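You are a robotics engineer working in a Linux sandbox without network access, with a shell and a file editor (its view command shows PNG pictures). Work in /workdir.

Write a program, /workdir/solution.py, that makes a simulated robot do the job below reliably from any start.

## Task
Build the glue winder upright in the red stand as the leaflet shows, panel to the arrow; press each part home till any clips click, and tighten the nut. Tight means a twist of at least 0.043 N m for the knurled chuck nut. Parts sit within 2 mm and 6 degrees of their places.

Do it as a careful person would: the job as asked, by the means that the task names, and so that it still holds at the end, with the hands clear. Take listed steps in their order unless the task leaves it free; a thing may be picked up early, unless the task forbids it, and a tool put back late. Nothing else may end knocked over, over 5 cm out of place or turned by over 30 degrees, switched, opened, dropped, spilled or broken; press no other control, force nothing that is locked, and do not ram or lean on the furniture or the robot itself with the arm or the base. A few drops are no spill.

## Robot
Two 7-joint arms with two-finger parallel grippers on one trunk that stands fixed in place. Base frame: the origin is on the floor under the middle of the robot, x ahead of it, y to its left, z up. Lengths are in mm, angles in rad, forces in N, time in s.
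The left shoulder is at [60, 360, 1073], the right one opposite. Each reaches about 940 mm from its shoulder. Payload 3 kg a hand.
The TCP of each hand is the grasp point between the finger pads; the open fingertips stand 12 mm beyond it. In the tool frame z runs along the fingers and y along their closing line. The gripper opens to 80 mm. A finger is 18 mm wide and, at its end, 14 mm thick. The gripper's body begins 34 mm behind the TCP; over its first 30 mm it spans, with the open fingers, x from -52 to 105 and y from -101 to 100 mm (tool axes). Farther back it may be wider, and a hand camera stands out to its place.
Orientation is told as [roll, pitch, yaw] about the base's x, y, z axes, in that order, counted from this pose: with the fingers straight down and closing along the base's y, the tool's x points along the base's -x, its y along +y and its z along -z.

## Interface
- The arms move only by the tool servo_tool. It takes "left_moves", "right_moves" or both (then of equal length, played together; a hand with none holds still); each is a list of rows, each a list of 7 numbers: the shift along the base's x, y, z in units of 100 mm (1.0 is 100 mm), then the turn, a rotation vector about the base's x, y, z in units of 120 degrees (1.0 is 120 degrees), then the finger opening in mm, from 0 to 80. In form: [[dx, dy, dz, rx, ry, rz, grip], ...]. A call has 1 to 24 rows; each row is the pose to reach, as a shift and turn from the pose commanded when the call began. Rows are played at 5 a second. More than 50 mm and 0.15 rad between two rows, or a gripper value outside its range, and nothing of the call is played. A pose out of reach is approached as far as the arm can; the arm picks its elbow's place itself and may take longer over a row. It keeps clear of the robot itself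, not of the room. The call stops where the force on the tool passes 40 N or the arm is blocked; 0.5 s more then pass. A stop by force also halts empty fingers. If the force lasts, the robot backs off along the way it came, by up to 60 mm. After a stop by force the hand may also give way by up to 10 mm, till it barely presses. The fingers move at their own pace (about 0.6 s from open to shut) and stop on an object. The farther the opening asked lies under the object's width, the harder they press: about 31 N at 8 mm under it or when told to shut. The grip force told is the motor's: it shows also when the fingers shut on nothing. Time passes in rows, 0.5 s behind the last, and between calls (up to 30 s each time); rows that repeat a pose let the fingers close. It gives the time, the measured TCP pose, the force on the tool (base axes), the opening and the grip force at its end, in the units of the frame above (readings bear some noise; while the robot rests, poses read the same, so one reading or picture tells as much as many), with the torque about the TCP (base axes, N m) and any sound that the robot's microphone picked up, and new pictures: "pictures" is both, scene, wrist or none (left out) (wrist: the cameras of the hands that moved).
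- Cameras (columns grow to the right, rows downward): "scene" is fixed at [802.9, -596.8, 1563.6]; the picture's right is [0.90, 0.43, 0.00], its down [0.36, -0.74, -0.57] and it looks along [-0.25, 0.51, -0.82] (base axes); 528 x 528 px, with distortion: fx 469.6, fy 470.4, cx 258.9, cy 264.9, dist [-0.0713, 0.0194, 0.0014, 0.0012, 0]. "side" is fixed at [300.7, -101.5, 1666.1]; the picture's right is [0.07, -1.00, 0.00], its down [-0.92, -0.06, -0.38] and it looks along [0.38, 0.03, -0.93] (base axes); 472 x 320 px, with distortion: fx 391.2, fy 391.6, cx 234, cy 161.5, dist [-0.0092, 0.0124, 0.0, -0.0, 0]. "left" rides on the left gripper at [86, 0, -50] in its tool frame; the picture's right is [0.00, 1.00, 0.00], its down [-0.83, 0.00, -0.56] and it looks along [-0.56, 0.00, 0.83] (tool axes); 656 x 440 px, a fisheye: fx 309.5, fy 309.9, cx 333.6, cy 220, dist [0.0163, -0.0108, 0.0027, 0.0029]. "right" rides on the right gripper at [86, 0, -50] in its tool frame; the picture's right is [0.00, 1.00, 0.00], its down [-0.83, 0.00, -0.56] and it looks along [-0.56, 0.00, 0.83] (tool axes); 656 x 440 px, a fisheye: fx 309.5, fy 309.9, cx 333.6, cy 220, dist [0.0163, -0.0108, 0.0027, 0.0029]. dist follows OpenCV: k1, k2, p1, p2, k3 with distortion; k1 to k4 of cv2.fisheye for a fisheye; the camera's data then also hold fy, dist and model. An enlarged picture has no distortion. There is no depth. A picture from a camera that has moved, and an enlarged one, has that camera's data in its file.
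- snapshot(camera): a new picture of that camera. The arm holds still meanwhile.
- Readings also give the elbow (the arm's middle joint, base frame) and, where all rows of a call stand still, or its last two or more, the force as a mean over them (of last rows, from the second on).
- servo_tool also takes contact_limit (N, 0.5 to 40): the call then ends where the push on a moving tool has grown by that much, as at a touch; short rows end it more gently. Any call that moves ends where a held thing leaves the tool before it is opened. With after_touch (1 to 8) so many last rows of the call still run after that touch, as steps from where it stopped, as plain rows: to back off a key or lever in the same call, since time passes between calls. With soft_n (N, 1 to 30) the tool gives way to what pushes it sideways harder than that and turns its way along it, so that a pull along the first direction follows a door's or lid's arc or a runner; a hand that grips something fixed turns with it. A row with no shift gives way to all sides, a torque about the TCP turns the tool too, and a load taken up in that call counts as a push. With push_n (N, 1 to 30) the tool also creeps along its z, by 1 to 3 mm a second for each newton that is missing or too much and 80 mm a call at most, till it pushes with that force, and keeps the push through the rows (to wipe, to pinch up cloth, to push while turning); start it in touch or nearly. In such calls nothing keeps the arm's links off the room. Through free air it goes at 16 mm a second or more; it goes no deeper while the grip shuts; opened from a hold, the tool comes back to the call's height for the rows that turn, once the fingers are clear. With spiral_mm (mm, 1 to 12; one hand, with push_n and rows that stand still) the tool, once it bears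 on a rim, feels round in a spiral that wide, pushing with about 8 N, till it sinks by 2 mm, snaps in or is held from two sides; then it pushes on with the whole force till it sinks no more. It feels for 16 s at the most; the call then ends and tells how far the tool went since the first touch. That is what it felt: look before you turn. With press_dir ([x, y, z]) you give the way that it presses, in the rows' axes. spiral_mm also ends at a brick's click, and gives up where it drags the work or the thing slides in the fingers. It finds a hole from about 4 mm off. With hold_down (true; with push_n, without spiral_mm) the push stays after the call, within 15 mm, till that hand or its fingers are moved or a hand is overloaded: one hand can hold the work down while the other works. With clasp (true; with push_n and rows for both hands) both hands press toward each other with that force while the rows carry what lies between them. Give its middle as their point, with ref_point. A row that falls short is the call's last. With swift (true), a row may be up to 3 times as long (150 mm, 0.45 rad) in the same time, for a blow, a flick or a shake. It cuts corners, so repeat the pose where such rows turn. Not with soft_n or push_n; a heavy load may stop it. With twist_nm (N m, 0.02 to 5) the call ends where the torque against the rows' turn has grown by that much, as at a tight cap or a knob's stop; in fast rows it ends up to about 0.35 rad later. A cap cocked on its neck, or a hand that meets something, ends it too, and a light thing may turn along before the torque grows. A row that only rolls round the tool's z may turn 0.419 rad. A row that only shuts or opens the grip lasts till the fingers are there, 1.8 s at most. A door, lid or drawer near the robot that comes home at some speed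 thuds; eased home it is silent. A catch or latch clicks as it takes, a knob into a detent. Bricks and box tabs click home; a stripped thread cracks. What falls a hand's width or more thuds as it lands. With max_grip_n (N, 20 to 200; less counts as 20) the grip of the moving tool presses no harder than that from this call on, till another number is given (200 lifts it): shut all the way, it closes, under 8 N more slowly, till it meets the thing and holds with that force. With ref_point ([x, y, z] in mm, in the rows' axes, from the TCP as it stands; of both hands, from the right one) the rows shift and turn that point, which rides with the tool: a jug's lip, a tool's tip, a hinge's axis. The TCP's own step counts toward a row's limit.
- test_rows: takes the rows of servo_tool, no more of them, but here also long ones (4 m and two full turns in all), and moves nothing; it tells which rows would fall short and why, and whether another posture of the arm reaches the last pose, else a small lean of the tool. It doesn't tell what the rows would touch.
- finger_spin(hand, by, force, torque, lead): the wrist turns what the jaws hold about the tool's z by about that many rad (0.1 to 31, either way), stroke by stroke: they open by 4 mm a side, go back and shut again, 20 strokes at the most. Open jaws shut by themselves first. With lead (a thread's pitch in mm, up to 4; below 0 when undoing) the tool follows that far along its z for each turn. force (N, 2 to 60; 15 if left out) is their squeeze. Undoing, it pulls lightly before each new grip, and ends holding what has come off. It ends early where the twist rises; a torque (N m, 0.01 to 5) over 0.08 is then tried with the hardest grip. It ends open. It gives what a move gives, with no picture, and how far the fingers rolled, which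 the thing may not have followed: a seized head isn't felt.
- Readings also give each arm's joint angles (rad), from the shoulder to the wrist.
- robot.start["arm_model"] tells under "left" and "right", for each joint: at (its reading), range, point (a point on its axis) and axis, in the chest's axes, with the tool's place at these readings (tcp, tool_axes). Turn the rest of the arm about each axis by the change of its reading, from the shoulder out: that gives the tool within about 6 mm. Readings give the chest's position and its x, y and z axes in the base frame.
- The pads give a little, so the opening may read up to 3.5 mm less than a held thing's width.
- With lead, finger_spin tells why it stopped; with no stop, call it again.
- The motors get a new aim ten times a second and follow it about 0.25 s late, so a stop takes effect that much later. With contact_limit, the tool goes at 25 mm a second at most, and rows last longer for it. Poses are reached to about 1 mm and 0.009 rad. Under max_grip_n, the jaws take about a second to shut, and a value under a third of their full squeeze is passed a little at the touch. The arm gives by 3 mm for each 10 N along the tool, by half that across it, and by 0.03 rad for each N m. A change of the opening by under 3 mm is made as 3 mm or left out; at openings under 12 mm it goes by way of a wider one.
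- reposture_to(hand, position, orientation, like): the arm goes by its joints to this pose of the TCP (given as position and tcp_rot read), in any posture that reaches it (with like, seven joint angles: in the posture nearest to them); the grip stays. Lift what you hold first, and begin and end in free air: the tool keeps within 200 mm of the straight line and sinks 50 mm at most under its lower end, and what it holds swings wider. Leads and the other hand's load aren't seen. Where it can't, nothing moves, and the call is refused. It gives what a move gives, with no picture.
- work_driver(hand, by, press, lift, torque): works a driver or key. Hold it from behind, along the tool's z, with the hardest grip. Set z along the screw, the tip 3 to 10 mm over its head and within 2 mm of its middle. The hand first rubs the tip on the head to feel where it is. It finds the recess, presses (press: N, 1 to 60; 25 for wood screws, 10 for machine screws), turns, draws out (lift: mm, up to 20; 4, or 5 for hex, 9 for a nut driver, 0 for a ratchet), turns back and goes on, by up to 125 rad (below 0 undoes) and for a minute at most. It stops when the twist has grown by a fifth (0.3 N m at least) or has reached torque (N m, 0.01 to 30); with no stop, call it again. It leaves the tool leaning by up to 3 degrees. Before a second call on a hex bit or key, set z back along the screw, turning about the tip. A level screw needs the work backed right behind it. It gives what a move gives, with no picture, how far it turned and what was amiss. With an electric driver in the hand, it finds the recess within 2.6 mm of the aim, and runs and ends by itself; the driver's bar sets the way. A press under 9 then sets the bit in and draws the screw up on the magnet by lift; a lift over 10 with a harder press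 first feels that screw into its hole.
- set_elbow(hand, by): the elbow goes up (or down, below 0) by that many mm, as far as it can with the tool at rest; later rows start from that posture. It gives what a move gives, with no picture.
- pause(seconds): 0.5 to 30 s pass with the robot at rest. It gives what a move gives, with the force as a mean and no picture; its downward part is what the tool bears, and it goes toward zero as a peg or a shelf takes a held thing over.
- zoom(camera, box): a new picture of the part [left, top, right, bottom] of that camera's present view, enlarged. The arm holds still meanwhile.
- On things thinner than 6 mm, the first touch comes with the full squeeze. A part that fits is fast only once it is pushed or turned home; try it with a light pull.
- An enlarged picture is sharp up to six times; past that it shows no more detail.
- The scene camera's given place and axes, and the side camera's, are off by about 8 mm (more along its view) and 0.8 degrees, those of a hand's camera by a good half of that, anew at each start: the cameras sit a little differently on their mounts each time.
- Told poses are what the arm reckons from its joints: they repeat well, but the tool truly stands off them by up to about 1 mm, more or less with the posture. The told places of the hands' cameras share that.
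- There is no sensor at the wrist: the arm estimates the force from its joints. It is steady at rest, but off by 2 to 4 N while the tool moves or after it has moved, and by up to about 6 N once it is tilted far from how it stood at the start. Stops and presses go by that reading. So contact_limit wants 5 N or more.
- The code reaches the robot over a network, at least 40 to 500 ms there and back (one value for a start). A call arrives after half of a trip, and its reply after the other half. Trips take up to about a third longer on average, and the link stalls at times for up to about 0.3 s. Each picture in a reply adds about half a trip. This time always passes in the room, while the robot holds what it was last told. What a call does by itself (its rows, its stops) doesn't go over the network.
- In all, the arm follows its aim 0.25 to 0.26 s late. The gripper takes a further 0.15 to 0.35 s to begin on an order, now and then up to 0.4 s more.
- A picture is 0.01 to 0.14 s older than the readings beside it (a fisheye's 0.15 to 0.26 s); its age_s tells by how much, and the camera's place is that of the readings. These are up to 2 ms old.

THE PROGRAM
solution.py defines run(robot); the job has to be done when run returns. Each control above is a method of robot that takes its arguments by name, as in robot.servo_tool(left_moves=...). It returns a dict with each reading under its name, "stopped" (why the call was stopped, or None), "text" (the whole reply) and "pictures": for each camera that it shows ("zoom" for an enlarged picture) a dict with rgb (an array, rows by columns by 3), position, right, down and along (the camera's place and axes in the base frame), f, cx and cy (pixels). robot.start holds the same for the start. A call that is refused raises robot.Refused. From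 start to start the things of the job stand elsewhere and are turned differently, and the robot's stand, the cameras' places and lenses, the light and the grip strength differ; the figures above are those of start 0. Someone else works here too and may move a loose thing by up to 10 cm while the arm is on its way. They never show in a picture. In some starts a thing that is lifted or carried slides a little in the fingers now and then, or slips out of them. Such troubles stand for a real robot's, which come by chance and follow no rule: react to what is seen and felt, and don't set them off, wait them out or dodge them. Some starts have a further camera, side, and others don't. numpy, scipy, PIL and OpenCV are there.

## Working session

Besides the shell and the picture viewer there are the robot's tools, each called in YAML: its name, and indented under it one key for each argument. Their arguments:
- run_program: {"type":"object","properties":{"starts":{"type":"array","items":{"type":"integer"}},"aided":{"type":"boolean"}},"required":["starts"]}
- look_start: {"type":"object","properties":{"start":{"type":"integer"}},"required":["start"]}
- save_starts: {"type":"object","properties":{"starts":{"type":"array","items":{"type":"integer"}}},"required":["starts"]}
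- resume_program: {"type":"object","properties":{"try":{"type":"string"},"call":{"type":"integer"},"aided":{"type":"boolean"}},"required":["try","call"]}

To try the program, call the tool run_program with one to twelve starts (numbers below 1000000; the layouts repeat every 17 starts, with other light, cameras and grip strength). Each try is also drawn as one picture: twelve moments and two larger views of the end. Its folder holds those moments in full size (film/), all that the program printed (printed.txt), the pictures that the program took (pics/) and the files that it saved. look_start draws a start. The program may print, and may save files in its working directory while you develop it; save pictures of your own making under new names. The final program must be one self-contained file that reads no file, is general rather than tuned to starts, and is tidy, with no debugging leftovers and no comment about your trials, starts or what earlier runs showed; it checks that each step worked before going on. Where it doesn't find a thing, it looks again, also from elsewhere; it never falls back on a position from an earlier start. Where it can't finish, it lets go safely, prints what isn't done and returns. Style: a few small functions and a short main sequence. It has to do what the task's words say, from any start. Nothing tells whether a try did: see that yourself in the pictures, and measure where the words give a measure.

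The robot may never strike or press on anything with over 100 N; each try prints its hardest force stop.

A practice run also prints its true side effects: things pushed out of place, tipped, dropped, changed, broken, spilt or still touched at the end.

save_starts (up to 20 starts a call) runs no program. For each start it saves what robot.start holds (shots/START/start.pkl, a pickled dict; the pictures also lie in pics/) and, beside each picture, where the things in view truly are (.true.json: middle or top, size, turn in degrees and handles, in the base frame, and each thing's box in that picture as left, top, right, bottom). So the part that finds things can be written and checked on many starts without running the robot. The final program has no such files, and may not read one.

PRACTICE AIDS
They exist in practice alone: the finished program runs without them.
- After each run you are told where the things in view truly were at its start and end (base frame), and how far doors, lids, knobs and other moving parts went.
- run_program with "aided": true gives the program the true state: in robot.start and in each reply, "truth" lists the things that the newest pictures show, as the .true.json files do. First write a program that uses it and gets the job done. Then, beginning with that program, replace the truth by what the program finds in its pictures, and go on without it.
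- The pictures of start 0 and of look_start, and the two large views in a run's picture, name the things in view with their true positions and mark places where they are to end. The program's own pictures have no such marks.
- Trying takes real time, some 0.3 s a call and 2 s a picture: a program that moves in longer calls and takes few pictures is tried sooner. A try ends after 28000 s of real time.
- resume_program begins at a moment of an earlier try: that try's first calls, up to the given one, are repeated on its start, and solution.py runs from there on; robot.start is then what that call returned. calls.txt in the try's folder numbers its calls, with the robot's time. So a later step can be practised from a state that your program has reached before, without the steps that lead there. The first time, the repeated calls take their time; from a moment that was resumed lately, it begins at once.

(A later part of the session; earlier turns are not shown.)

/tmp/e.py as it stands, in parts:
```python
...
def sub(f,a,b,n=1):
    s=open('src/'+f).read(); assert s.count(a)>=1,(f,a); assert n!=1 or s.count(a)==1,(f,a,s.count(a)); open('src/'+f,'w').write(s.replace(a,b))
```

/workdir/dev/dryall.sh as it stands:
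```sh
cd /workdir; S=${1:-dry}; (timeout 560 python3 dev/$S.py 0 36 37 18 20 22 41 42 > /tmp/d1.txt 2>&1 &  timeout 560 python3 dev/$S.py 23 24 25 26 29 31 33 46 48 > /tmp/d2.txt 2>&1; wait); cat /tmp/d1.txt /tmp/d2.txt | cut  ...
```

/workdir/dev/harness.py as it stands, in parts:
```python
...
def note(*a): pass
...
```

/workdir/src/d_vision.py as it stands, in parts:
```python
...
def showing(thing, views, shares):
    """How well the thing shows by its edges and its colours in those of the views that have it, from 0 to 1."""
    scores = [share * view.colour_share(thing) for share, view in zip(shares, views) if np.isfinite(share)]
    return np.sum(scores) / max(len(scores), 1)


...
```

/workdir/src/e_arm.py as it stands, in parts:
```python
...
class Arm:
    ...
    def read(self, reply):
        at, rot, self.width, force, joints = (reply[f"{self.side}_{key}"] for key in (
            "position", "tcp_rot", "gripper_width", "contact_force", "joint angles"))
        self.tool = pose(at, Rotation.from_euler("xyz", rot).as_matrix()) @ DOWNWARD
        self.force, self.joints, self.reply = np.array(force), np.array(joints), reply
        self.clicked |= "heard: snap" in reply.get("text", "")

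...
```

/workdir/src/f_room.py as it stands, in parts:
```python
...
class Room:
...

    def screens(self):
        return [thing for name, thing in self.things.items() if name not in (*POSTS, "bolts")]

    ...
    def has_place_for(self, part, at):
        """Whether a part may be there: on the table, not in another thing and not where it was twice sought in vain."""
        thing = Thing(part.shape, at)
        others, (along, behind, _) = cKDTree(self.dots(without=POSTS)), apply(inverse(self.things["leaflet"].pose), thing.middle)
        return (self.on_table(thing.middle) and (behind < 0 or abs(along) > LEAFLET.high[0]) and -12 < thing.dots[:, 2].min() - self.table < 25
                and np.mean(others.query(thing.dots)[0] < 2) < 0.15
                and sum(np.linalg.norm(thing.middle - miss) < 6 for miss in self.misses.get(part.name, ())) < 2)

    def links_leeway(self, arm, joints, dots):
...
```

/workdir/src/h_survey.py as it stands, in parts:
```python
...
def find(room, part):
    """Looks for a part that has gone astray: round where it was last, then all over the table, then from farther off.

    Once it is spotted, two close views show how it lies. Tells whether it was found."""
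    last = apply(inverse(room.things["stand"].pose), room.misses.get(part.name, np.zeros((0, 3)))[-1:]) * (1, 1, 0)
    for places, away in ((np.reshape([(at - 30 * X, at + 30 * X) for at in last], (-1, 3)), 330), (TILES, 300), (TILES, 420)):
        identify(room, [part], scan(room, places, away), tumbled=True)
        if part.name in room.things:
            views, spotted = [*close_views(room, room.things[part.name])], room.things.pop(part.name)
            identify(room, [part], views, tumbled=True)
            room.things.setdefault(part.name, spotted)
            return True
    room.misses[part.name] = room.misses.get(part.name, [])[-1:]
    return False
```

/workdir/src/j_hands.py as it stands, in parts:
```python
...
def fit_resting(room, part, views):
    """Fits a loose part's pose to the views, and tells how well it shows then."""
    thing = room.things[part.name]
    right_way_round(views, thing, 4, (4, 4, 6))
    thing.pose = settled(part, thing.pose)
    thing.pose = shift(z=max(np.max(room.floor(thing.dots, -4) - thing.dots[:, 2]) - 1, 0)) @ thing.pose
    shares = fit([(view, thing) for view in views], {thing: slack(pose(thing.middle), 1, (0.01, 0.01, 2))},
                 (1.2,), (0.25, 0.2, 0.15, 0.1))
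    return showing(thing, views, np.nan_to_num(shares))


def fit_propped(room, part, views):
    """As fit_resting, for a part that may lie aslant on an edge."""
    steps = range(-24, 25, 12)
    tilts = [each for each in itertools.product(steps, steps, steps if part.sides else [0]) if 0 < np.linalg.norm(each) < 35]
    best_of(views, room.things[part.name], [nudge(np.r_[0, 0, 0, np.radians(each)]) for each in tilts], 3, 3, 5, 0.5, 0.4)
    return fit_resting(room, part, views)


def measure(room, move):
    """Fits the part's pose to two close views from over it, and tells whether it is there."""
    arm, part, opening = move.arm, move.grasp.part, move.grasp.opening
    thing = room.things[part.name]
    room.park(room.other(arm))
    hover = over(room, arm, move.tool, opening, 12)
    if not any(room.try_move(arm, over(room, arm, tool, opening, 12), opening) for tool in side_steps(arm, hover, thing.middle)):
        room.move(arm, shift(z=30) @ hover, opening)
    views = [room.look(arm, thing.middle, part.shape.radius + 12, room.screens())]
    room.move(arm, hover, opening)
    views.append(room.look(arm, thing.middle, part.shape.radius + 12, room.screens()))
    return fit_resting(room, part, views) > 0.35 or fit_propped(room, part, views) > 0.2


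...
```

```bash
cd /workdir; python3 - <<'E'
exec(open('/tmp/e.py').read())
sub('h_survey.py','''    room.misses[part.name] = room.misses.get(part.name, [])[-1:]
''','''    del room.misses.get(part.name, [])[:-1]
''')
sub('f_room.py','''                and np.mean(others.query(thing.dots)[0] < 2) < 0.15
                and sum(np.linalg.norm(thing.middle - miss) < 6 for miss in self.misses.get(part.name, ())) < 2)
''','''                and np.mean(others.query(thing.dots)[0] < 2) < 0.15 and self.misses_at(part, thing.middle) < 2)
''')
sub('f_room.py','''    def screens(self):''','''    def misses_at(self, part, point):
        return sum(np.linalg.norm(point - miss) < 6 for miss in self.misses.get(part.name, ()))

    def screens(self):''')
sub('j_hands.py','''    return fit_resting(room, part, views) > 0.35 or fit_propped(room, part, views) > 0.2
''','''    needed = 0.13 if room.misses_at(part, thing.middle) else 0.2
    return fit_resting(room, part, views) > 0.35 or fit_propped(room, part, views) > needed
''')
sub('j_hands.py','''    """Fits the part's pose to two close views from over it, and tells whether it is there."""''','''    """Fits the part's pose to two close views, and tells whether it is there. Less will do where it was found anew."""''')
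sub('j_hands.py','''    return showing(thing, views, np.nan_to_num(shares))
''','''    note('  shown %.2f'%showing(thing, views, np.nan_to_num(shares)))
    return showing(thing, views, np.nan_to_num(shares))
''')
E
bash dev/dryall.sh dryw; for k in 68 70 72 75 65; do echo == $k; grep "TROUBLE\|Trouble:\|SEATED\|rod stands\|spanner" runs/042_start$k/log.txt | grep -v TROUBLE | awk '{printf "%s | ", $0}' | sed 's/SEATED //g; s/  */ /g' | cut -c1-1500; echo; grep -c peck runs/042_start$k/log.txt; done
```

```text
0 L0 houg:r270/-90L0S-15>lay [cont g23 d0.26 o45 e15 a320] cele:l90/60 [cell g-10 d0.81 o55 e15 a400] cell:l270/60 mott:l0/-15L16S0 houg:r270/-60>up chuy:r90/-90>lay chuy:r90/-60 nutt:r0/40 arcr120 | calls 375 sim 832 short 264 refold_for rep 1 cpu 24
36 L2 cele:l90/60 geax:r180/15 houg:r270/-90L16S0>lay houg:l270/-60 chuy:r90/-50 colt:r60/-30 nutt:r60/40 [nut g7 d0.55 o45 e15 a480] [nut g19 d0.21 o10 e24 a320] arcr120 | calls 359 sim 814 short 0 rep 0 cpu 23
37 L3 houg:l270/-50>up cele:l270/-45 [cell g5 d0.31 o10 e15 a400] chuy:r90/-60 nutt:r210/40 (8s) arcr120 | calls 344 sim 769 short 0 rep 2 cpu 23
18 L1 colt:r150/0>up chuy:r270/90>lay cele:l270/-45 [cell g0 d0.74 o55 e15 a400] houg:r90/90>lay houg:l90/60 chuy:l90/-45 [chuc g25 d-0.30 o45 e15 a250] nutt:r150/40 [- g21 d0.18 o10 e24 a480] arcr120 [- g21 d0.18 o10 e24 a480] | calls 363 sim 803 short 0 rep 0 cpu 22
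20 L3 houg:l90/60>up cele:l270/-45 [cell g5 d0.30 o10 e15 a400] chuy:r90/-60 nutt:r210/45 [nut g25 d0.09 o10 e15 a400] [nut g21 d0.18 o10 e24 a600] [- g5 d0.30 o10 e15 a480] arcr120 [- g5 d0.30 o10 e15 a480] | calls 341 sim 765 short 1 grip rep 1 cpu 18
22 L5 cele:l270/-45 [cell g5 d0.30 o10 e15 a320] houg:l270/-60 chuy:l90/-60 nutt:l60/15>up nutt:l30/40 (8s) arcl120 | calls 344 sim 766 short 0 rep 1 cpu 23
41 L7 cele:r90/60L-8S0>up houg:l90/105>lay houg:l270/-40 chuy:lendL0S15>lay chuy:r90/-50 [chuc g24 d0.14 o10 e24 a320] colt:r330/-15 [coll g15 d0.42 o45 e15 a400] nutt:r0/40 [nut g9 d0.63 o55 e15 a480] [nut g2 d0.64 o45 e15 a400] arcr120 | calls 375 sim 840 short 245 refold_for rep 1 cpu 25
42 L8 cele:l270/-105L16S0>lay nutt:r30/0>up cele:l270/-45 [cell g0 d0.74 o55 e15 a400] geax:r180/30 beag:r330/-15 houg:r270/-90>lay houg:l90/60 chuy:r90/-50 nutt:r270/40 arcr120 | calls 364 sim 806 short 0 rep 0 cpu 23
23 L6 cele:l270/-90>lay cele:l90/60 [cell g10 d0.39 o10 e32 a400] houg:l90/60 chuy:r90/-60 rodd:l30/-15 [rod g15 d0.43 o45 e15 a320] nutt:l90/40 arcl120 | calls 341 sim 764 short 245 refold_for rep 1 cpu 19
24 L7 cell:r180/0>up cele:r90/60L-16S0>up houg:r90/105>lay houg:r90/60>up (9s) chuy:lend>lay chuy:r90/-50 colt:r330/-15 [coll g15 d0.43 o45 e15 a400] nutt:r180/45 [nut g17 d0.27 o12 e24 a320] [nut g21 d0.18 o10 e24 a320] arcr120 | calls 390 sim 876 short 245 refold_for rep 1 cpu 31
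25 L8 cele:r90/135>lay cele:l90/60 [cell g-5 d0.79 o45 e40 a480] geax:r0/30 houg:r270/-90>lay houg:r270/-50 chuy:r90/-50 nutt:r210/45 [nut g14 d0.22 o12 e15 a400] [nut g21 d0.18 o10 e24 a600] [- g21 d0.18 o10 e24 a480] arcr120 [- g21 d0.18 o10 e24 a480] | calls 353 sim 788 short 0 rep 0 cpu 23
26 L9 cele:l90/60 [cell g10 d0.39 o10 e32 a480] houg:l270/-105>lay houg:l270/-45 chuy:r270/60 [chuc g4 d0.60 o25 e40 a600] nutt:l60/40 arcl120 | calls 346 sim 774 short 251 refold_for rep 1 cpu 21
29 L12 cele:l270/-50 beag:r150/15 houg:r270/-60L-16S0>up (16s) chuy:rendL-16S0>lay chuy:l90/-50 colt:l300/-15 [coll g15 d0.43 o45 e15 a400] nutt:l300/45 arcl120 | calls 357 sim 796 short 130 refold_for rep 2 cpu 35
31 L14 chuy:r270/90>lay motr:r180/0>up cele:l270/-45 [cell g5 d0.30 o10 e15 a320] motr:r90/45 geax:r180/30 [gear g7 d0.57 o45 e15 a320] houg:r270/-90>lay houg:r270/-60 chuy:l90/-50 nutt:r90/45 arcr120 | calls 387 sim 865 short 0 rep 1 cpu 22
33 L16 cele:r90/90>lay cele:r90/60 houg:r90/90>lay houg:r270/-60 chuy:r90/-90>lay chuy:r90/-50 nutt:r330/40 arcr120 | calls 382 sim 853 short 0 rep 0 cpu 23
46 L12 cele:l270/-50 houg:r270/-60L-16S0>up (15s) colt:l0/-15 [coll g15 d0.42 o45 e15 a400] nutt:l210/45 [nut g3 d0.75 o65 e15 a400] [nut g-4 d0.57 o35 e15 a480] arcl120 | calls 329 sim 726 short 130 refold_for rep 2 cpu 31
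 !! chuck body: missing 
48 L14 motr:r180/0>up cele:l270/-45 [cell g5 d0.30 o10 e15 a320] cell:r270/15 [cell g15 d0.43 o45 e15 a320] geax:r0/30 houg:r270/-60 nutt:r300/40 arcr120 | calls 351 sim 792 short 0 rep 0 cpu 19
 !! chuck body: missing 
== 68
tail piece [ 0.15 0.22 0.06 -0.2 -0.09 -179.93] 0.58 | contact board [ -0.03 0.11 0.1 0.15 0.31 179.79] 0.50 | cell sleeve [ 0.04 -0.64 0.1 0.27 0.52 179.99] 0.36 CLICKED | cell [ -0.73 0.73 -0.01 0.35 1.08 -118.56] 0.55 | control board [ 0.32 0.07 -0.03 0.35 -0.85 179.8 ] 0.64 | motor mount [-0.15 -0.01 0.14 0.16 0.67 -0.9 ] 0.66 CLICKED | motor [ 0.24 -0.03 0.05 0.01 0.09 0.35] 0.63 | gearbox [ -0.05 0.18 0.02 -0.22 0.16 -179.45] 0.57 | bearing [ 0.06 0.22 -0.42 -0.05 0.34 -58.67] 0.55 | housing [ 0.33 -0.17 0.19 0.17 -0.17 0.24] 0.56 CLICKED | nose piece [ 0.02 -0.01 0.65 0.19 -0.16 -179.91] 0.56 CLICKED | chuck body [-0.38 0.05 1.67 -1.01 -0.19 30.54] 0.51 | chuck body [-0.46 0.29 0.52 -0.01 0.04 28.9 ] 0.42 CLICKED | collet [-0.55 -0.27 0.17 0.47 2.89 60.22] 0.48 | rod [-0.2 -0.14 -0.25 -0.38 2.13 31.4 ] 0.60 | nut [ -1.1 -0.27 0.4 1.47 -0.17 -121.45] 0.58 | nut [-0.47 -0.22 0.45 -1.04 -1.67 42.38] 0.63 | spanner right 90/45 116.0 120 0.0 | nut [-0.39 -0.52 -2.12 1.72 -1.99 47.95] 0.55 | rod stands [664.25 -62.5 867.42 4.31 -3.49 0.1 ] | rod stands [664.92 -62.63 866.89 -0.38 -0.07 -0.36] | 

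18
== 70
tail piece [ -0.14 0.07 0.06 -0.1 0.07 -179.95] 0.65 | contact board [ -0.2 -0.08 0.09 -0.52 0.57 -179.65] 0.60 | cell sleeve [ 0.3 0.06 -0.24 -0.04 -0.23 0.15] 0.40 CLICKED | cell [-0.15 -0.33 0.05 0.45 0.41 58.67] 0.56 | control board [ 0.26 -0.42 -0.03 0.14 -0.81 -179.83] 0.68 | motor mount [ -0.05 -0.04 0.2 -0.29 1.21 179.75] 0.63 CLICKED | motor [-0.24 -0.27 0.02 -0.34 -0.29 -0.39] 0.59 | gearbox [ 0.23 0.06 0.12 -0.13 -0.11 -177.52] 0.56 | bearing [ 0.07 0.26 -0.49 0.16 0.24 119.69] 0.56 | <run_path>.Trouble: the fingers didn't get the housing | housing [ 0.18 -0.7 0.11 0. 0.01 0.14] 0.64 CLICKED | nose piece [ 0.02 -0.04 0.65 -0.11 0.08 179.92] 0.56 CLICKED | chuck body [ 0.43 -0.27 1.54 0.27 0.54 31.24] 0.55 | chuck body [ 0.19 0.07 0.39 0.29 0.19 30.74] 0.49 CLICKED | collet [-0.38 -0.37 0.15 -0.7 0.82 0.33] 0.32 | rod [-0. 0.25 -0.11 0.25 -0.04 29.6 ] 0.58 | nut [ -0.05 0.12 0.23 3.41 -3.03 148.83] 0.43 | nut [ 0.44 0.08 -0.05 3.02 -1.18 46.33] 0.41 | spanner right 0/45 60.0 120 0.0 | nut [-0.13 0.09 -2.4 1.22 -0.11 46.23] 0.46 | rod stands [593.21 -63.34 868.33 3.11 4.3 0.12] | rod stands [594.01 -64.38 867.89 0.76 0.73 0.27] | 

18
== 72
tail piece [ 0.01 0.17 0.06 0.18 0.13 179.62] 0.54 | contact board [ 0.05 -0.07 0.07 0.22 0.61 179.59] 0.50 | cell sleeve [-0.1 0.08 -0.02 0.24 0.1 0.63] 0.50 CLICKED | cell [-0.4 -0.08 0.11 -0.48 -0.3 6.13] 0.46 | control board [ 0.1 0.21 -0.1 -0.07 -1.06 179.93] 0.65 | motor mount [-0.43 -0.43 0.4 -0.05 0.25 -0.17] 0.60 CLICKED | motor [ 0.1 0.38 0.08 -0.83 -1.68 179.52] 0.55 | gearbox [ -0.42 -0.12 -0.04 0.51 -0.17 -179.77] 0.55 | bearing [ 0.25 0.13 -0.28 -0.17 0.27 90.57] 0.52 | housing [-0.51 0.06 0.03 -0.35 -0.21 0.14] 0.55 CLICKED | nose piece [ 0.03 -0.03 0.69 -0.05 -0.17 179.72] 0.55 CLICKED | chuck body [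 0.18 -0.28 0.4 -0.26 0.36 31.61] 0.53 CLICKED | collet [-0.04 -0.32 0.07 0.27 1.9 60.16] 0.47 | rod [-0.39 0.19 -0.11 -1.63 4.92 30.56] 0.57 | nut [ 0.36 -0.58 0.31 0.23 0.66 31.72] 0.46 | nut [ 0.29 -0.56 0.36 0.68 0.45 46.65] 0.66 | spanner left 240/45 28.0 112 0.0 | nut [-0.69 0.29 -2.37 0.46 -0.44 48.32] 0.61 | rod stands [665.41 8.65 868.85 -1.91 -4.71 0.03] | rod stands [664.25 7.72 868.38 -4.54 -0.02 0.48] | rod stands [664.91 8.62 868.58 -3.95 -0.5 0.76] | rod stands [664.67 8.2 868.36 0.06 0.5 1.16] | 

18
== 75
tail piece [-0.28 -0.27 0.06 -0.11 0.08 -0.25] 0.57 | contact board [ 0.04 0.05 0.03 -0.36 0.44 -179.66] 0.51 | cell sleeve [ 0.09 -0.28 -0.07 -0.4 -0.12 0.13] 0.41 CLICKED | cell [-0.22 -0.11 0.09 -0.24 -0.4 0.1 ] 0.47 | control board [ -0.44 -0.24 0.03 -0.17 -1.04 179.8 ] 0.68 | motor mount [ -0.03 0.01 0.08 -0.39 0.61 -179.46] 0.62 CLICKED | motor [ 0.23 -0.31 0.03 -0.25 0.33 179.41] 0.56 | gearbox [-0.34 0.07 -0.03 -0.1 -0.04 0.77] 0.61 | bearing [ 0.05 -0.05 -0.36 0.04 0.37 60.64] 0.53 | housing [ 0.29 0.05 0.23 0.2 -0.08 -0.1 ] 0.59 CLICKED | nose piece [ 0.03 -0.05 0.65 -0.15 0.17 179.88] 0.56 CLICKED | chuck body [ -0.01 -0.28 1.53 -0.01 -0.18 -57.46] 0.50 | chuck body [ 0. -0.38 0.39 -0.09 0.11 -59. ] 0.43 CLICKED | collet [-0.39 0.1 0.05 0.18 1.56 89.99] 0.37 | rod [ 0.22 0.15 -0.07 0.39 2.71 60.97] 0.62 | <run_path>.Trouble: the right arm was at the end of its reach | <run_path>.Trouble: the right arm was at the end of its reach | <run_path>.Trouble: the right arm was at the end of its reach | <run_path>.Trouble: the right arm was at the end of its reach | <run_path>.Trouble: the right arm was at the end of its reach | <run_path>.Trouble: the right arm was at the end of its reach | <run_path>.Trouble: the right arm was at the end of its reach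 | <run_path>.Trouble: the right arm was at the end of its reach | <run_path>.Trouble: the right arm was at the end of its reach | <run_path>.Trouble: the right arm was at the end of its reach | <run_path>.Trouble: the right ar

18
== 65
tail piece [ 0.14 0.13 0.05 -0.08 0.04 -0.21] 0.56 | contact board [ -0.16 0. 0.07 0.43 0.03 -179.89] 0.57 | cell sleeve [ 0.04 -0.08 -0.06 0.1 -0.03 179.9 ] 0.54 CLICKED | cell [ 0.22 -0.05 0.03 -0.05 -0.77 62.1 ] 0.51 | control board [ -0.15 0.13 -0.04 -0.35 0.7 -179.9 ] 0.66 | motor mount [-0.1 -0.01 0.06 0.07 0.33 -0.64] 0.60 CLICKED | motor [-0.02 0.28 0.07 0.41 -0.48 0.31] 0.62 | gearbox [ -0.28 -0.08 0.15 0.48 0.09 178.7 ] 0.40 | bearing [ 0.19 -0.54 -0.66 -0.53 0.5 150.78] 0.38 | housing [ 0.05 -0.01 0.21 -0.18 0.09 0.04] 0.57 CLICKED | nose piece [ -0. -0.05 0.72 -0.12 0.33 -179.62] 0.60 CLICKED | <run_path>.Trouble: the chuck body is nowhere to be seen | <run_path>.Trouble: the chuck body is nowhere to be seen | <run_path>.Trouble: the chuck body is nowhere to be seen | <run_path>.Trouble: the chuck body is nowhere to be seen | <run_path>.Trouble: the chuck body is nowhere to be seen | <run_path>.Trouble: the chuck body is nowhere to be seen | 

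14
```

```bash
cd /workdir; ls; cat dev/mk.sh; cat dev/final.sh; cat dev/w.py; wc -l src/*.py
```

```text
__pycache__
dev
pics
runs
shots
solution.py
src
src_0230
src_1540
src_1730
src_1820
src_1920
start0
summ.py
#!/bin/bash
cd /workdir; cat src/[a-x]_*.py dev/harness.py "$@" > /workdir/solution.py
#!/bin/bash
cd /workdir; cat src/[a-x]_*.py | grep -vE '^\s*note\(' > solution.py; python3 -m py_compile solution.py && wc -l solution.py; grep -n "note(" solution.py
def stack(P,room):
    S=room.things['stand'].pose
    return ' '.join('%s %s/%.0f'%(n[:4],apply(inverse(S),P.truth[n]['centre']).round(1),P.truth[n]['tilt']) for n in room.built[-3:] if n in P.truth)
_run=run
def run(robot):
    P,room,c=begin(robot); use(P,room); g=globals(); id0,p0,l0=identify,persist,let_go
    def id1(room,parts,views,tumbled=False):
        if not tumbled: pickle.dump(dict(views=[pack(v) for v in views],room=freeze(room),start={k:v for k,v in P.start.items() if k!='truth'},truth=P.truth),open('tiles.pkl','wb'))
        return id0(room,parts,views,tumbled)
    def p1(room,step,*a,**kw):
        if kw: return p0(room,step,*a,**kw)
        tag=a[0].name if a else step.__name__
        if c is not None and (tag=='survey' or tag in c['room']['built']): return
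        if c is not None and any(x.load for x in room.arms):
            arm=[x for x in room.arms if x.load][0]; push_in(room,arm); make_sure(room,arm,a[0]); add_to_build(room,a[0])
        else: p0(room,step,*a)
        if tag=='survey':
            note('missing',[n for n in PARTS if n not in room.things])
            for n in PARTS:
                if n in room.things and n in P.truth and np.linalg.norm(room.things[n].middle-P.truth[n]['centre'])>6: note('WRONG',n,versus(P,n,room.things[n]))
        note('TRUTH',stack(P,room)); checkpoint(room,P,tag)
        if tag=='stand_rod' and 'after_rod' in g: after_rod(room,P)
    g['identify'],g['persist'],g['Room']=id1,p1,lambda robot:room
    try: _run(robot)
    except Exception as e:
        import traceback; note(traceback.format_exc()); print('CRASH',room.built[-1],repr(e)[:200])
    78 src/a_head.py
   153 src/b_shape.py
    97 src/c_models.py
    83 src/c_parts.py
   244 src/d_vision.py
    69 src/d_wsearch.py
   188 src/e_arm.py
   199 src/f_room.py
   154 src/h_survey.py
   216 src/i_plan.py
   169 src/j_hands.py
   233 src/k_build.py
   127 src/l_nut.py
    84 src/x_main.py
  2094 total
```

```bash
cd /workdir; cp -r src src_2010; echo "WATCH=4200" > dev/n.py; dev/mk.sh dev/harness2.py dev/n.py dev/w.py; python3 -m py_compile solution.py && echo ok; cat src/a_head.py src/e_arm.py src/f_room.py
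```

```text
ok
"""Builds the glue winder in the red stand, part by part, as its leaflet shows.

Every part has a small 3D model. Its pose is found by fitting the model's edges to enlarged pictures of the
hand cameras. One hand carries a part, the other one looks on, and each step is checked before the next begins.
Lengths are in mm, forces in N, and poses are 4 x 4 matrices in the base frame.
"""
import copy
import itertools
from dataclasses import dataclass, replace

import cv2
import numpy as np
from scipy.spatial import cKDTree
from scipy.spatial.transform import Rotation

X, Y, Z = np.eye(3)


class Trouble(Exception):
    """A step did not work."""


# ---------------------------------------------------------------- poses

def pose(at=(0, 0, 0), rot=np.eye(3)):
    matrix = np.eye(4)
    matrix[:3, :3], matrix[:3, 3] = rot, at
    return matrix


def shift(x=0.0, y=0.0, z=0.0):
    return pose((x, y, z))


def turn(axis, degrees):
    return pose(rot=Rotation.from_rotvec(np.radians(degrees) * np.asarray(axis, float)).as_matrix())


def about(point, rotation):
    """The same turn, with its axis through the point."""
    return pose(point) @ rotation @ pose(-np.asarray(point))


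def nudge(step):
    """The pose for a shift and a rotation vector, six numbers in all."""
    return pose(step[:3], Rotation.from_rotvec(step[3:]).as_matrix())


def inverse(p):
    return pose(-p[:3, :3].T @ p[:3, 3], p[:3, :3].T)


def apply(p, points):
    return np.asarray(points, float) @ p[:3, :3].T + p[:3, 3]


def unit(v):
    v = np.asarray(v, float)
    return v / (np.linalg.norm(v, axis=-1, keepdims=True) + 1e-12)


def rotvec(a, b):
    """The rotation vector that turns pose a into pose b, in the base's axes."""
    return Rotation.from_matrix(b[:3, :3] @ a[:3, :3].T).as_rotvec()


def angle(a, b):
    return np.degrees(np.linalg.norm(rotvec(a, b)))


def distance(a, b):
    return np.linalg.norm(a[:3, 3] - b[:3, 3])


def heading(v):
    return np.degrees(np.arctan2(v[1], v[0]))




# ---------------------------------------------------------------- the arms

DOWNWARD = pose(rot=np.diag([-1.0, 1.0, -1.0]))
SPARE_AT_LEAST, SPARE_AT_EASE = np.full(7, 0.08), np.array([0.5, 0.2, 1.2, 0.17, 1.0, 0.55, 0.2])  # rad, off the joints' ends


def swing_and_roll(tool):
    """A tool's orientation as a roll about the vertical, then a swing (a rotation vector) away from straight down."""
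    swing = unit(np.cross(-Z, tool[:3, 2])) * np.arccos(np.clip(-tool[2, 2], -1, 1))
    return np.r_[swing, heading(Rotation.from_rotvec(-swing).apply(-tool[:3, 0]))]


def path(start, goal, rises=(0, 0), whole_turns=0, speed=45.0):
    """Poses a row apart: up by the first rise, straight across and down by the second, each leg eased at its ends."""
    first, last = np.r_[start[:3, 3], swing_and_roll(start)], np.r_[goal[:3, 3], swing_and_roll(goal)]
    last[6] = first[6] + (last[6] - first[6] + 180) % 360 - 180 + 360 * whole_turns
    corners, rows = np.array([first, first, last, last]), []
    corners[1:3, 2] += rises
    for corner, leg in zip(corners, np.diff(corners, axis=0)):
        time = max(np.linalg.norm(leg[:3]) / speed, np.hypot(np.linalg.norm(leg[3:6]), np.radians(leg[6])) / 0.125)
        count = int(np.ceil(time + (time > 0.4)))
        steps = np.minimum(np.minimum(np.arange(count) + 1, count - np.arange(count)) / 2, 1)
        rows += [corner + share * leg for share in np.cumsum(steps) / steps.sum()]
    return [nudge(row[:6]) @ turn(Z, row[6]) @ DOWNWARD for row in rows or [last]]


class Chain:
    """The joints of one arm."""

    def __init__(self, start, side):
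        model, chest = start["arm_model"][side], pose(start["chest position"], np.transpose(start["chest axes"]))
        self.zero, (low, high) = np.array(model["at"]), np.transpose(model["range"])
        self.low, self.high = low + (0.04, 0.04, 0.04, 0.5, 0.04, 0.04, 0.04), high - 0.04
        self.points, self.axes = apply(chest, model["point"]), unit(model["axis"]) @ chest[:3, :3].T
        self.tool = chest @ pose(model["tcp"], np.transpose(model["tool_axes"]))

    def forward(self, joints):
        """The tool's pose, and a point and the axis of each joint."""
        link, points, axes = np.eye(4), [], []
        turns = Rotation.from_rotvec(self.axes * (joints - self.zero)[:, None]).as_matrix()
        for point, axis, rot in zip(self.points, self.axes, turns):
            points.append(apply(link, point))
            axes.append(link[:3, :3] @ axis)
            link = link @ pose(point - rot @ point, rot)
        return link @ self.tool, np.array(points), np.array(axes)

    def solve(self, goal, joints, spare=0.0, tries=14):
        """Joint angles near these that reach the goal with that much to spare, or None."""
        low, high = self.low + spare, self.high - spare
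        for _ in range(tries):
            tool, points, axes = self.forward(joints)
            error = np.r_[(goal[:3, 3] - tool[:3, 3]) / 300, rotvec(tool, goal)]
            if np.abs(error).max() < 0.004:
                return joints
            slopes = np.r_[np.cross(axes, tool[:3, 3] - points).T / 300, axes.T]
            ease = np.clip(np.minimum(joints - low, high - joints) / 0.5, 0.2, 1) ** 2
            upward = np.eye(7)[2] * np.clip(-0.1 * joints[2], -0.03, 0.03) * (np.abs(error).max() > 0.03)
            step = upward + ease * (slopes.T @ np.linalg.solve(slopes * ease @ slopes.T + 1e-3 * np.eye(6), error - slopes @ upward))
            joints = np.clip(joints + step * min(1, 0.5 / np.abs(step).max()), low, high)
        return None

    def reach(self, goal, spare=SPARE_AT_LEAST):
        """Joint angles that reach the goal with the elbow up, or None."""
        if np.linalg.norm(apply(goal, -207 * Z) - self.points[0]) > 810:
            return None
        facing, middle = np.radians(heading(goal[:3, 3] - self.points[0])), (self.low[6] + self.high[6]) / 2
        roll = (facing + np.radians(swing_and_roll(goal)[3]) - middle + np.pi) % (2 * np.pi) - np.pi + middle
        return self.solve(goal, np.clip([facing, 0.6, 0, 1.9, 0, 0.65, roll], self.low + spare, self.high - spare), spare, 25)

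    def balls(self, joints, with_hand=False):
        """Middles and radii of balls that cover the arm from the shoulder to the flange, or to the fingers."""
        tool, points, axes = self.forward(joints)
        shoulder, elbow, wrist = points[[0, 3, 4]]
        ends = [(0, 0, -215), (0, 0, -150), (0, -55, -65), (0, 55, -65), (70, 0, -70), (0, 0, -20)][:6 if with_hand else 2]
        middles = np.array([*np.linspace(shoulder, elbow, 3), *np.linspace(elbow, wrist, 5)[1:4], wrist + 60 * axes[5],
                            wrist - 60 * axes[5], *apply(tool, ends)])
        return middles, np.array([90, 90, 90, 75, 75, 80, 62, 62, 62, 58, 58, 58, 50, 55][:len(middles)])


class Arm:
    """One arm with its gripper and its hand camera."""

    def __init__(self, robot, side):
        self.robot, self.side, self.chain = robot, side, Chain(robot.start, side)
        self.lens, self.tint, self.clicked = robot.start["pictures"][side], np.ones(3), False
        self.read(robot.start)
        self.aim, self.grip, self.load, self.grasp, self.taken_from = self.tool, 80.0, None, None, None
        axes = np.transpose([self.lens[key] for key in ("right", "down", "along")])
        self.mount = inverse(self.tool) @ pose(self.lens["position"], Rotation.from_matrix(axes).as_matrix())
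        self.home = self.high_up(pose(self.chain.points[0] * (2, 1.06, 1)) @ DOWNWARD, 400)

    def read(self, reply):
        at, rot, self.width, force, joints = (reply[f"{self.side}_{key}"] for key in (
            "position", "tcp_rot", "gripper_width", "contact_force", "joint angles"))
        self.tool = pose(at, Rotation.from_euler("xyz", rot).as_matrix()) @ DOWNWARD
        self.force, self.joints, self.reply = np.array(force), np.array(joints), reply
        self.clicked |= "heard: snap" in reply.get("text", "")

    def play(self, poses, grip=None, rest=0, **options):
        """Aims at the poses, one a row, and rests for some rows. Gives the reason if it didn't get there."""
        self.grip = self.grip if grip is None else float(np.clip(grip, 0, 80))
        poses = [*poses, *poses[-1:] * rest]
        while poses:
            count = len(poses) if len(poses) <= 22 else 18
            rows = [[*((p - self.aim)[:3, 3] / 100).tolist(), *(rotvec(self.aim, p) / np.radians(120)).tolist(), self.grip]
                    for p in poses[:count]]
            self.read(self.robot.servo_tool(**{f"{self.side}_moves": rows}, **options))
            if self.reply["stopped"] or "out of reach" in self.reply["text"]:
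                self.aim = self.tool
                return self.reply["stopped"] or "at the end of its reach"
            self.aim, poses = poses[count - 1], poses[count:]
        return None

    def go(self, poses, grip=None, rest=0, **options):
        """As play, where nothing should stop the arm."""
        reason = self.play(poses, grip, rest, **options)
        if reason:
            raise Trouble(f"the {self.side} arm was {reason}")

    def set_grip(self, opening, rest=1, **options):
        self.go([self.aim], opening, rest, **options)

    def aim_for(self, tool):
        """The aim that brings the tool to this pose, given how far it stands off its aim now."""
        return tool @ inverse(self.tool) @ self.aim

    def home_in(self, tool, within=0.7):
        """Goes slowly down to the pose, or till it touches, and tells whether it got there.

        A small roll on the way makes the arm finish even its shortest step."""
        aim = shift(z=2) @ tool
        for _ in range(6):
            self.play([*path(self.aim, aim @ turn(Z, 1.2), speed=4), aim], rest=1, contact_limit=8)
            off, touched = (self.tool - tool)[:3, 3], self.reply["stopped"]
            note('    home_in',off,self.force,touched and 'TOUCH')
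            if touched or np.all(np.abs(off) < (within, within, 0.35)):
                break
            aim = pose(self.aim[:3, 3] - off * (0.7, 0.7, 1), tool[:3, :3])
        return distance(self.tool, tool) < 3

    def refold(self, tool, joints):
        """Goes by the joints to a pose in free air, in about this posture."""
        rot = Rotation.from_matrix((tool @ inverse(DOWNWARD))[:3, :3]).as_euler("xyz")
        self.read(self.robot.reposture_to(hand=self.side, position=tool[:3, 3].tolist(), orientation=rot.tolist(), like=joints.tolist()))
        self.aim = tool if distance(tool, self.tool) < 3 else self.tool

    def high_up(self, tool, out):
        """The pose with the same orientation and bearing in which the wrist stands high, that far out from the shoulder."""
        shoulder = self.chain.points[0]
        wrist = shoulder + out * unit((apply(tool, -207 * Z) - shoulder) * (1, 1, 0)) + 230 * Z
        return pose(wrist + 207 * tool[:3, 2], tool[:3, :3])

    def swung_up(self):
        """The tool's pose if the whole arm swings about its shoulder till the wrist stands high."""
        out = apply(self.aim, -207 * Z) - self.chain.points[0]
        pitch = np.arcsin(min(230 / np.linalg.norm(out), 1)) - np.arcsin(unit(out)[2])
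        return about(self.chain.points[0], turn(unit(np.cross(out, Z)), np.degrees(max(pitch, 0)))) @ self.aim

    def effort(self, tool):
        """A cost that is low for poses near the shoulder with the camera on the robot's side."""
        out = tool[:3, 3] - self.chain.points[0]
        return np.linalg.norm(out) / 500 + 0.2 * tool[:3, 0] @ unit(out)

    def has_hold(self, grasp):
        """Whether the fingers stand as far apart as the part is wide."""
        return max(grasp.width - 4, grasp.width / 3) < self.width < grasp.width + 1.5 + abs(grasp.lean) / 16

    def held(self):
        """The part in the fingers, at its place in the room."""
        return Thing(self.load.shape, self.tool @ self.load.pose)

    def fingers(self):
        return [Thing(FINGER, self.tool @ turn(Z, side) @ shift(y=self.width / 2)) for side in (0, 180)]

    def zoom(self, point, radius):
        """An enlarged picture of a ball round a point, with the camera's colour cast taken out."""
        x, y, z = apply(inverse(self.tool @ self.mount), point)
        slant, lens = np.arctan2(np.hypot(x, y), z), self.lens
        slant *= 1 + sum(k * slant ** (2 * i + 2) for i, k in enumerate(lens["dist"]))
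        middle = np.array([lens["cx"], lens["cy"]]) + lens["f"] * slant * unit([x, y])
        size = np.array(lens["rgb"].shape[1::-1])
        half = np.clip(lens["f"] * np.arctan(radius / np.linalg.norm([x, y, z])), 30, size.min() / 2 - 1)
        middle = np.clip(middle, half, size - half - 1)
        box = np.round(np.r_[middle - half, middle + half]).astype(int).tolist()
        picture = self.robot.zoom(camera=self.side, box=box)["pictures"]["zoom"]
        return {**picture, "rgb": np.clip(picture["rgb"] / self.tint + 0.5, 0, 255).astype(np.uint8)}


# ---------------------------------------------------------------- moving about

TABLE_HEIGHT = 740.0  # a first guess, till the stand is found


def finger_boxes(narrowest, widest):
    """Boxes round the fingers between two openings, in the tool's axes."""
    boxes = np.array([[(-8.7, 0, -5), (8.7, 14.2, 10.3)], [(-6, 0, 10), (6, 14.2, 12.4)], [(-10.5, 8, -36), (10.5, 27, -5)]])
    boxes += np.array([[0, narrowest / 2, 0], [0, widest / 2, 0]])
    return np.r_[boxes, np.sort(boxes * (1, -1, 1), axis=1)]


def hand_boxes(opening, load=None):
    """Boxes round the fingers, the hand and what it holds, in the tool's axes."""
    held = [] if load is None else [[(each.min(axis=0), each.max(axis=0)) for each in np.array_split(
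        load.dots[np.argsort(load.shape.skin[:, 2])], 4)]]
    return np.concatenate([finger_boxes(0, opening), HAND, *held])


def gap(boxes, tool, points):
    """The least gap between boxes on the tool and these points, up to 25 mm."""
    local, (low, high) = tool[:3, :3].T @ points.T - (tool[:3, 3] @ tool[:3, :3])[:, None], boxes.transpose(1, 2, 0)[..., None]
    local = local[:, None, np.all((local > low.min(axis=1) - 25) & (local < high.max(axis=1) + 25), axis=0)]
    return np.maximum(low - local, local - high).max(axis=0).min(initial=25)


def lowest(boxes, tool):
    return tool[2, 3] + np.minimum(boxes[:, 0] * tool[2, :3], boxes[:, 1] * tool[2, :3]).sum(axis=1).min()


class Room:
    """The two arms and what is known of their surroundings."""

    def __init__(self, robot):
        self.arms, self.refusal = [Arm(robot, side) for side in ("left", "right")], robot.Refused
        self.things, self.built, self.table = {}, ["stand"], TABLE_HEIGHT
        self.misses, self.tried = {}, []  # where parts were sought in vain, and where the hands have gripped in this step

    def other(self, arm):
        return self.arms[arm is self.arms[0]]

    def nearest_arm(self, point):
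        return min(self.arms, key=lambda arm: np.linalg.norm(arm.chain.points[0] - point))

    def loose(self):
        return [name for name in self.things if name in PARTS and name not in self.built]

    def lose(self, name):
        """Notes that a part isn't where it was thought to be."""
        self.misses.setdefault(name, []).append(self.things.pop(name).middle)

    def misses_at(self, part, point):
        return sum(np.linalg.norm(point - miss) < 6 for miss in self.misses.get(part.name, ()))

    def screens(self):
        return [thing for name, thing in self.things.items() if name not in (*POSTS, "bolts")]

    def dots(self, without=()):
        return np.concatenate([np.zeros((0, 3))] + [t.dots for name, t in self.things.items() if name not in without])

    def floor(self, points, margin=0.0):
        """The height of the table or the board under each point, the boards taken wider by the margin."""
        boards = [np.abs(apply(inverse(self.things[name].pose), points)[..., :2]) < BOARD.high[:2] + margin for name in POSTS]
        return self.table + BOARD.high[2] * np.any(np.all(boards, axis=-1), axis=0)

    def on_table(self, point):
        x, y, _ = apply(inverse(self.things["stand"].pose), point)
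        return -315 < x < 400 and -240 < y < 220

    def has_place_for(self, part, at):
        """Whether a part may be there: on the table, not in another thing and not where it was twice sought in vain."""
        thing = Thing(part.shape, at)
        others, (along, behind, _) = cKDTree(self.dots(without=POSTS)), apply(inverse(self.things["leaflet"].pose), thing.middle)
        return (self.on_table(thing.middle) and (behind < 0 or abs(along) > LEAFLET.high[0]) and -12 < thing.dots[:, 2].min() - self.table < 25
                and np.mean(others.query(thing.dots)[0] < 2) < 0.15 and self.misses_at(part, thing.middle) < 2)

    def links_leeway(self, arm, joints, dots):
        """How much more room than needed the arm's links have from the table and the things."""
        middles, radii = arm.chain.balls(joints)
        low = middles[:, 2] - radii < dots[:, 2].max(initial=self.table) + 15
        gaps = np.linalg.norm(middles[low, None] - dots[::3], axis=2) - radii[low, None]
        return min(np.min(middles[:, 2] - radii) - self.table - 15, gaps.min(initial=100) - 10)

    def arms_leeway(self, arm, joints):
        """How much more room than needed each piece of the arm has from each of the other one. None may pass over it."""
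        other = self.other(arm)
        (mine, my_radii), (theirs, their_radii) = arm.chain.balls(joints, True), other.chain.balls(other.joints, True)
        apart = mine[:, None] - theirs
        return np.minimum(np.linalg.norm(apart, axis=2) - my_radii[:, None] - their_radii - 20,
                          np.linalg.norm(apart[..., :2], axis=2) - 80).ravel()

    def follow(self, arm, joints, poses, dots):
        """The joint angles at the end of these poses, or None if the arm can't go through them."""
        def leeway():
            return np.r_[self.links_leeway(arm, joints, dots), self.arms_leeway(arm, joints)]

        wanted = np.minimum(leeway() - 3, -6)
        for tool in poses:
            joints = arm.chain.solve(tool, joints)
            if joints is None or np.any(leeway() < wanted):
                return None
        return joints

    def clear_ways(self, arm, start, goal, opening):
        """Paths to the goal on which the hand meets nothing: first those that keep wide of everything, and the lowest first."""
        def room_at(tool):
            return min(gap(boxes, tool, dots), lowest(boxes, tool) - self.table - 4)

        def is_clear(tool, margin):
            wide = [room + 0.2 * (np.linalg.norm((tool - end)[:2, 3]) + angle(tool, end)) for end, room in ends]
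            return room_at(tool) >= (min(24, *wide) if margin is None else margin)

        boxes, dots, climb = hand_boxes(opening, arm.load), self.dots(), (goal - start)[2, 3]
        ends = [(end, room_at(end) - 0.5) for end in (start, goal)]
        narrow = min(12, *[room for _, room in ends])
        roll = (swing_and_roll(goal)[3] - swing_and_roll(start)[3] + 180) % 360 - 180
        ways = [(0, 0), (25, 25), *[np.maximum((climb, -climb), 0) + more for more in (0, 30, 70, 120, 180)],
                *itertools.product((0, 50, 110), repeat=2)]
        for whole_turns, margin in ((0, None), (0, narrow), (0, narrow - 3), (-int(np.sign(roll)), narrow)):
            yield from itertools.islice((path(start, goal, rises, whole_turns) for rises in ways if all(
                is_clear(tool, margin) for tool in path(start, goal, rises, whole_turns, speed=12))), 3)

    def route(self, arm, start, joints, goal, opening):
        """The first clear way to the goal that the arm can go, and the joint angles at its end; or None."""
        for poses in self.clear_ways(arm, start, goal, opening):
            end = self.follow(arm, joints, poses, self.dots())
            if end is not None:
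                return poses, end
        return None

    def try_move(self, arm, goal, grip=None, rest=7):
        """Moves the arm to the goal if there is a clear way, and tells whether there was one."""
        if distance(arm.aim, goal) < 3 and angle(arm.aim, goal) < 1 and grip in (None, arm.grip):
            return True
        for _ in range(3):
            way = self.route(arm, arm.aim, arm.joints, goal, max(arm.width, arm.grip if grip is None else grip))
            if not way or not arm.play(way[0], grip, rest):
                return bool(way)
            if arm.reply["stopped"]:
                raise Trouble(f"the {arm.side} arm was {arm.reply['stopped']}")
        return False

    def lift_high(self, arm):
        """Lifts the hand high over the table, as well as the arm can in its posture. Tells whether it got there."""
        if any(self.try_move(arm, tool, rest=0) for tool in (arm.high_up(arm.aim, 400), arm.swung_up())):
            return True
        self.park(self.other(arm), refold=False)
        for _ in range(3):
            if arm.tool[2, 3] < self.table + 320 and self.arms_leeway(arm, arm.joints).min() > 30:
                arm.play(next(self.clear_ways(arm, arm.aim, arm.swung_up(), arm.width), []))
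        return arm.tool[2, 3] > self.table + 280

    def refold_for(self, arm, goal):
        """Lifts the hand high and there folds the arm as the goal needs it. Tells whether that could be done."""
        top = goal if goal is arm.home else arm.high_up(goal, 620)
        postures = (arm.chain.reach(goal, spare) for spare in (SPARE_AT_EASE, SPARE_AT_LEAST))
        way = next(filter(None, (self.route(arm, goal, joints, top, arm.width) for joints in postures if joints is not None)), None)
        if not way or not self.lift_high(arm):
            return False
        note('  refold',arm.side,arm.joints,way[1])
        arm.refold(top, way[1])
        return True

    def move(self, arm, goal, grip=None, rest=7):
        """Moves the arm to the goal, if need be with the other arm out of the way and in another posture."""
        if self.try_move(arm, goal, grip, rest):
            return
        self.park(self.other(arm))
        if not (self.try_move(arm, goal, grip, rest) or self.refold_for(arm, goal) and self.try_move(arm, goal, grip, rest)):
            raise Trouble(f"the {arm.side} arm finds no clear way")

    def park(self, arm, refold=True):
        if not self.try_move(arm, arm.home, rest=0) and refold:
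            self.refold_for(arm, arm.home)

    def make_way_for(self, arm):
        other = self.other(arm)
        if not self.try_move(other, pose(70 * unit((other.aim - arm.aim)[:3, 3])) @ other.aim):
            self.park(other)

    def hands(self):
        return [thing for arm in self.arms for thing in (*arm.fingers(), Thing(PALM, arm.tool))]

    def look(self, arm, point, radius, screens=()):
        return View(arm.zoom(point, radius), arm.tool, arm.mount, [*self.hands(), *screens])

    def go_to_see(self, arm, point, stations):
        """Brings the arm's camera to the first (azimuth, elevation, distance) from the point that it can reach."""
        boxes, dots = hand_boxes(80), self.dots()
        for azimuth, elevation, away in stations:
            tool = pose(point) @ turn(Z, azimuth) @ turn(Y, -max(35 - elevation, 0)) @ DOWNWARD
            tool[:3, 3] += apply(turn(Z, azimuth) @ turn(Y, elevation), -away * X) - tool[:3, :3] @ arm.mount[:3, 3]
            if gap(boxes, tool, dots) > 20 and lowest(boxes, tool) > self.table + 30:
                joints = arm.chain.reach(tool)
                if joints is not None and self.arms_leeway(arm, joints).min() > 12 and self.try_move(arm, tool, 80):
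                    return True
        return False
```

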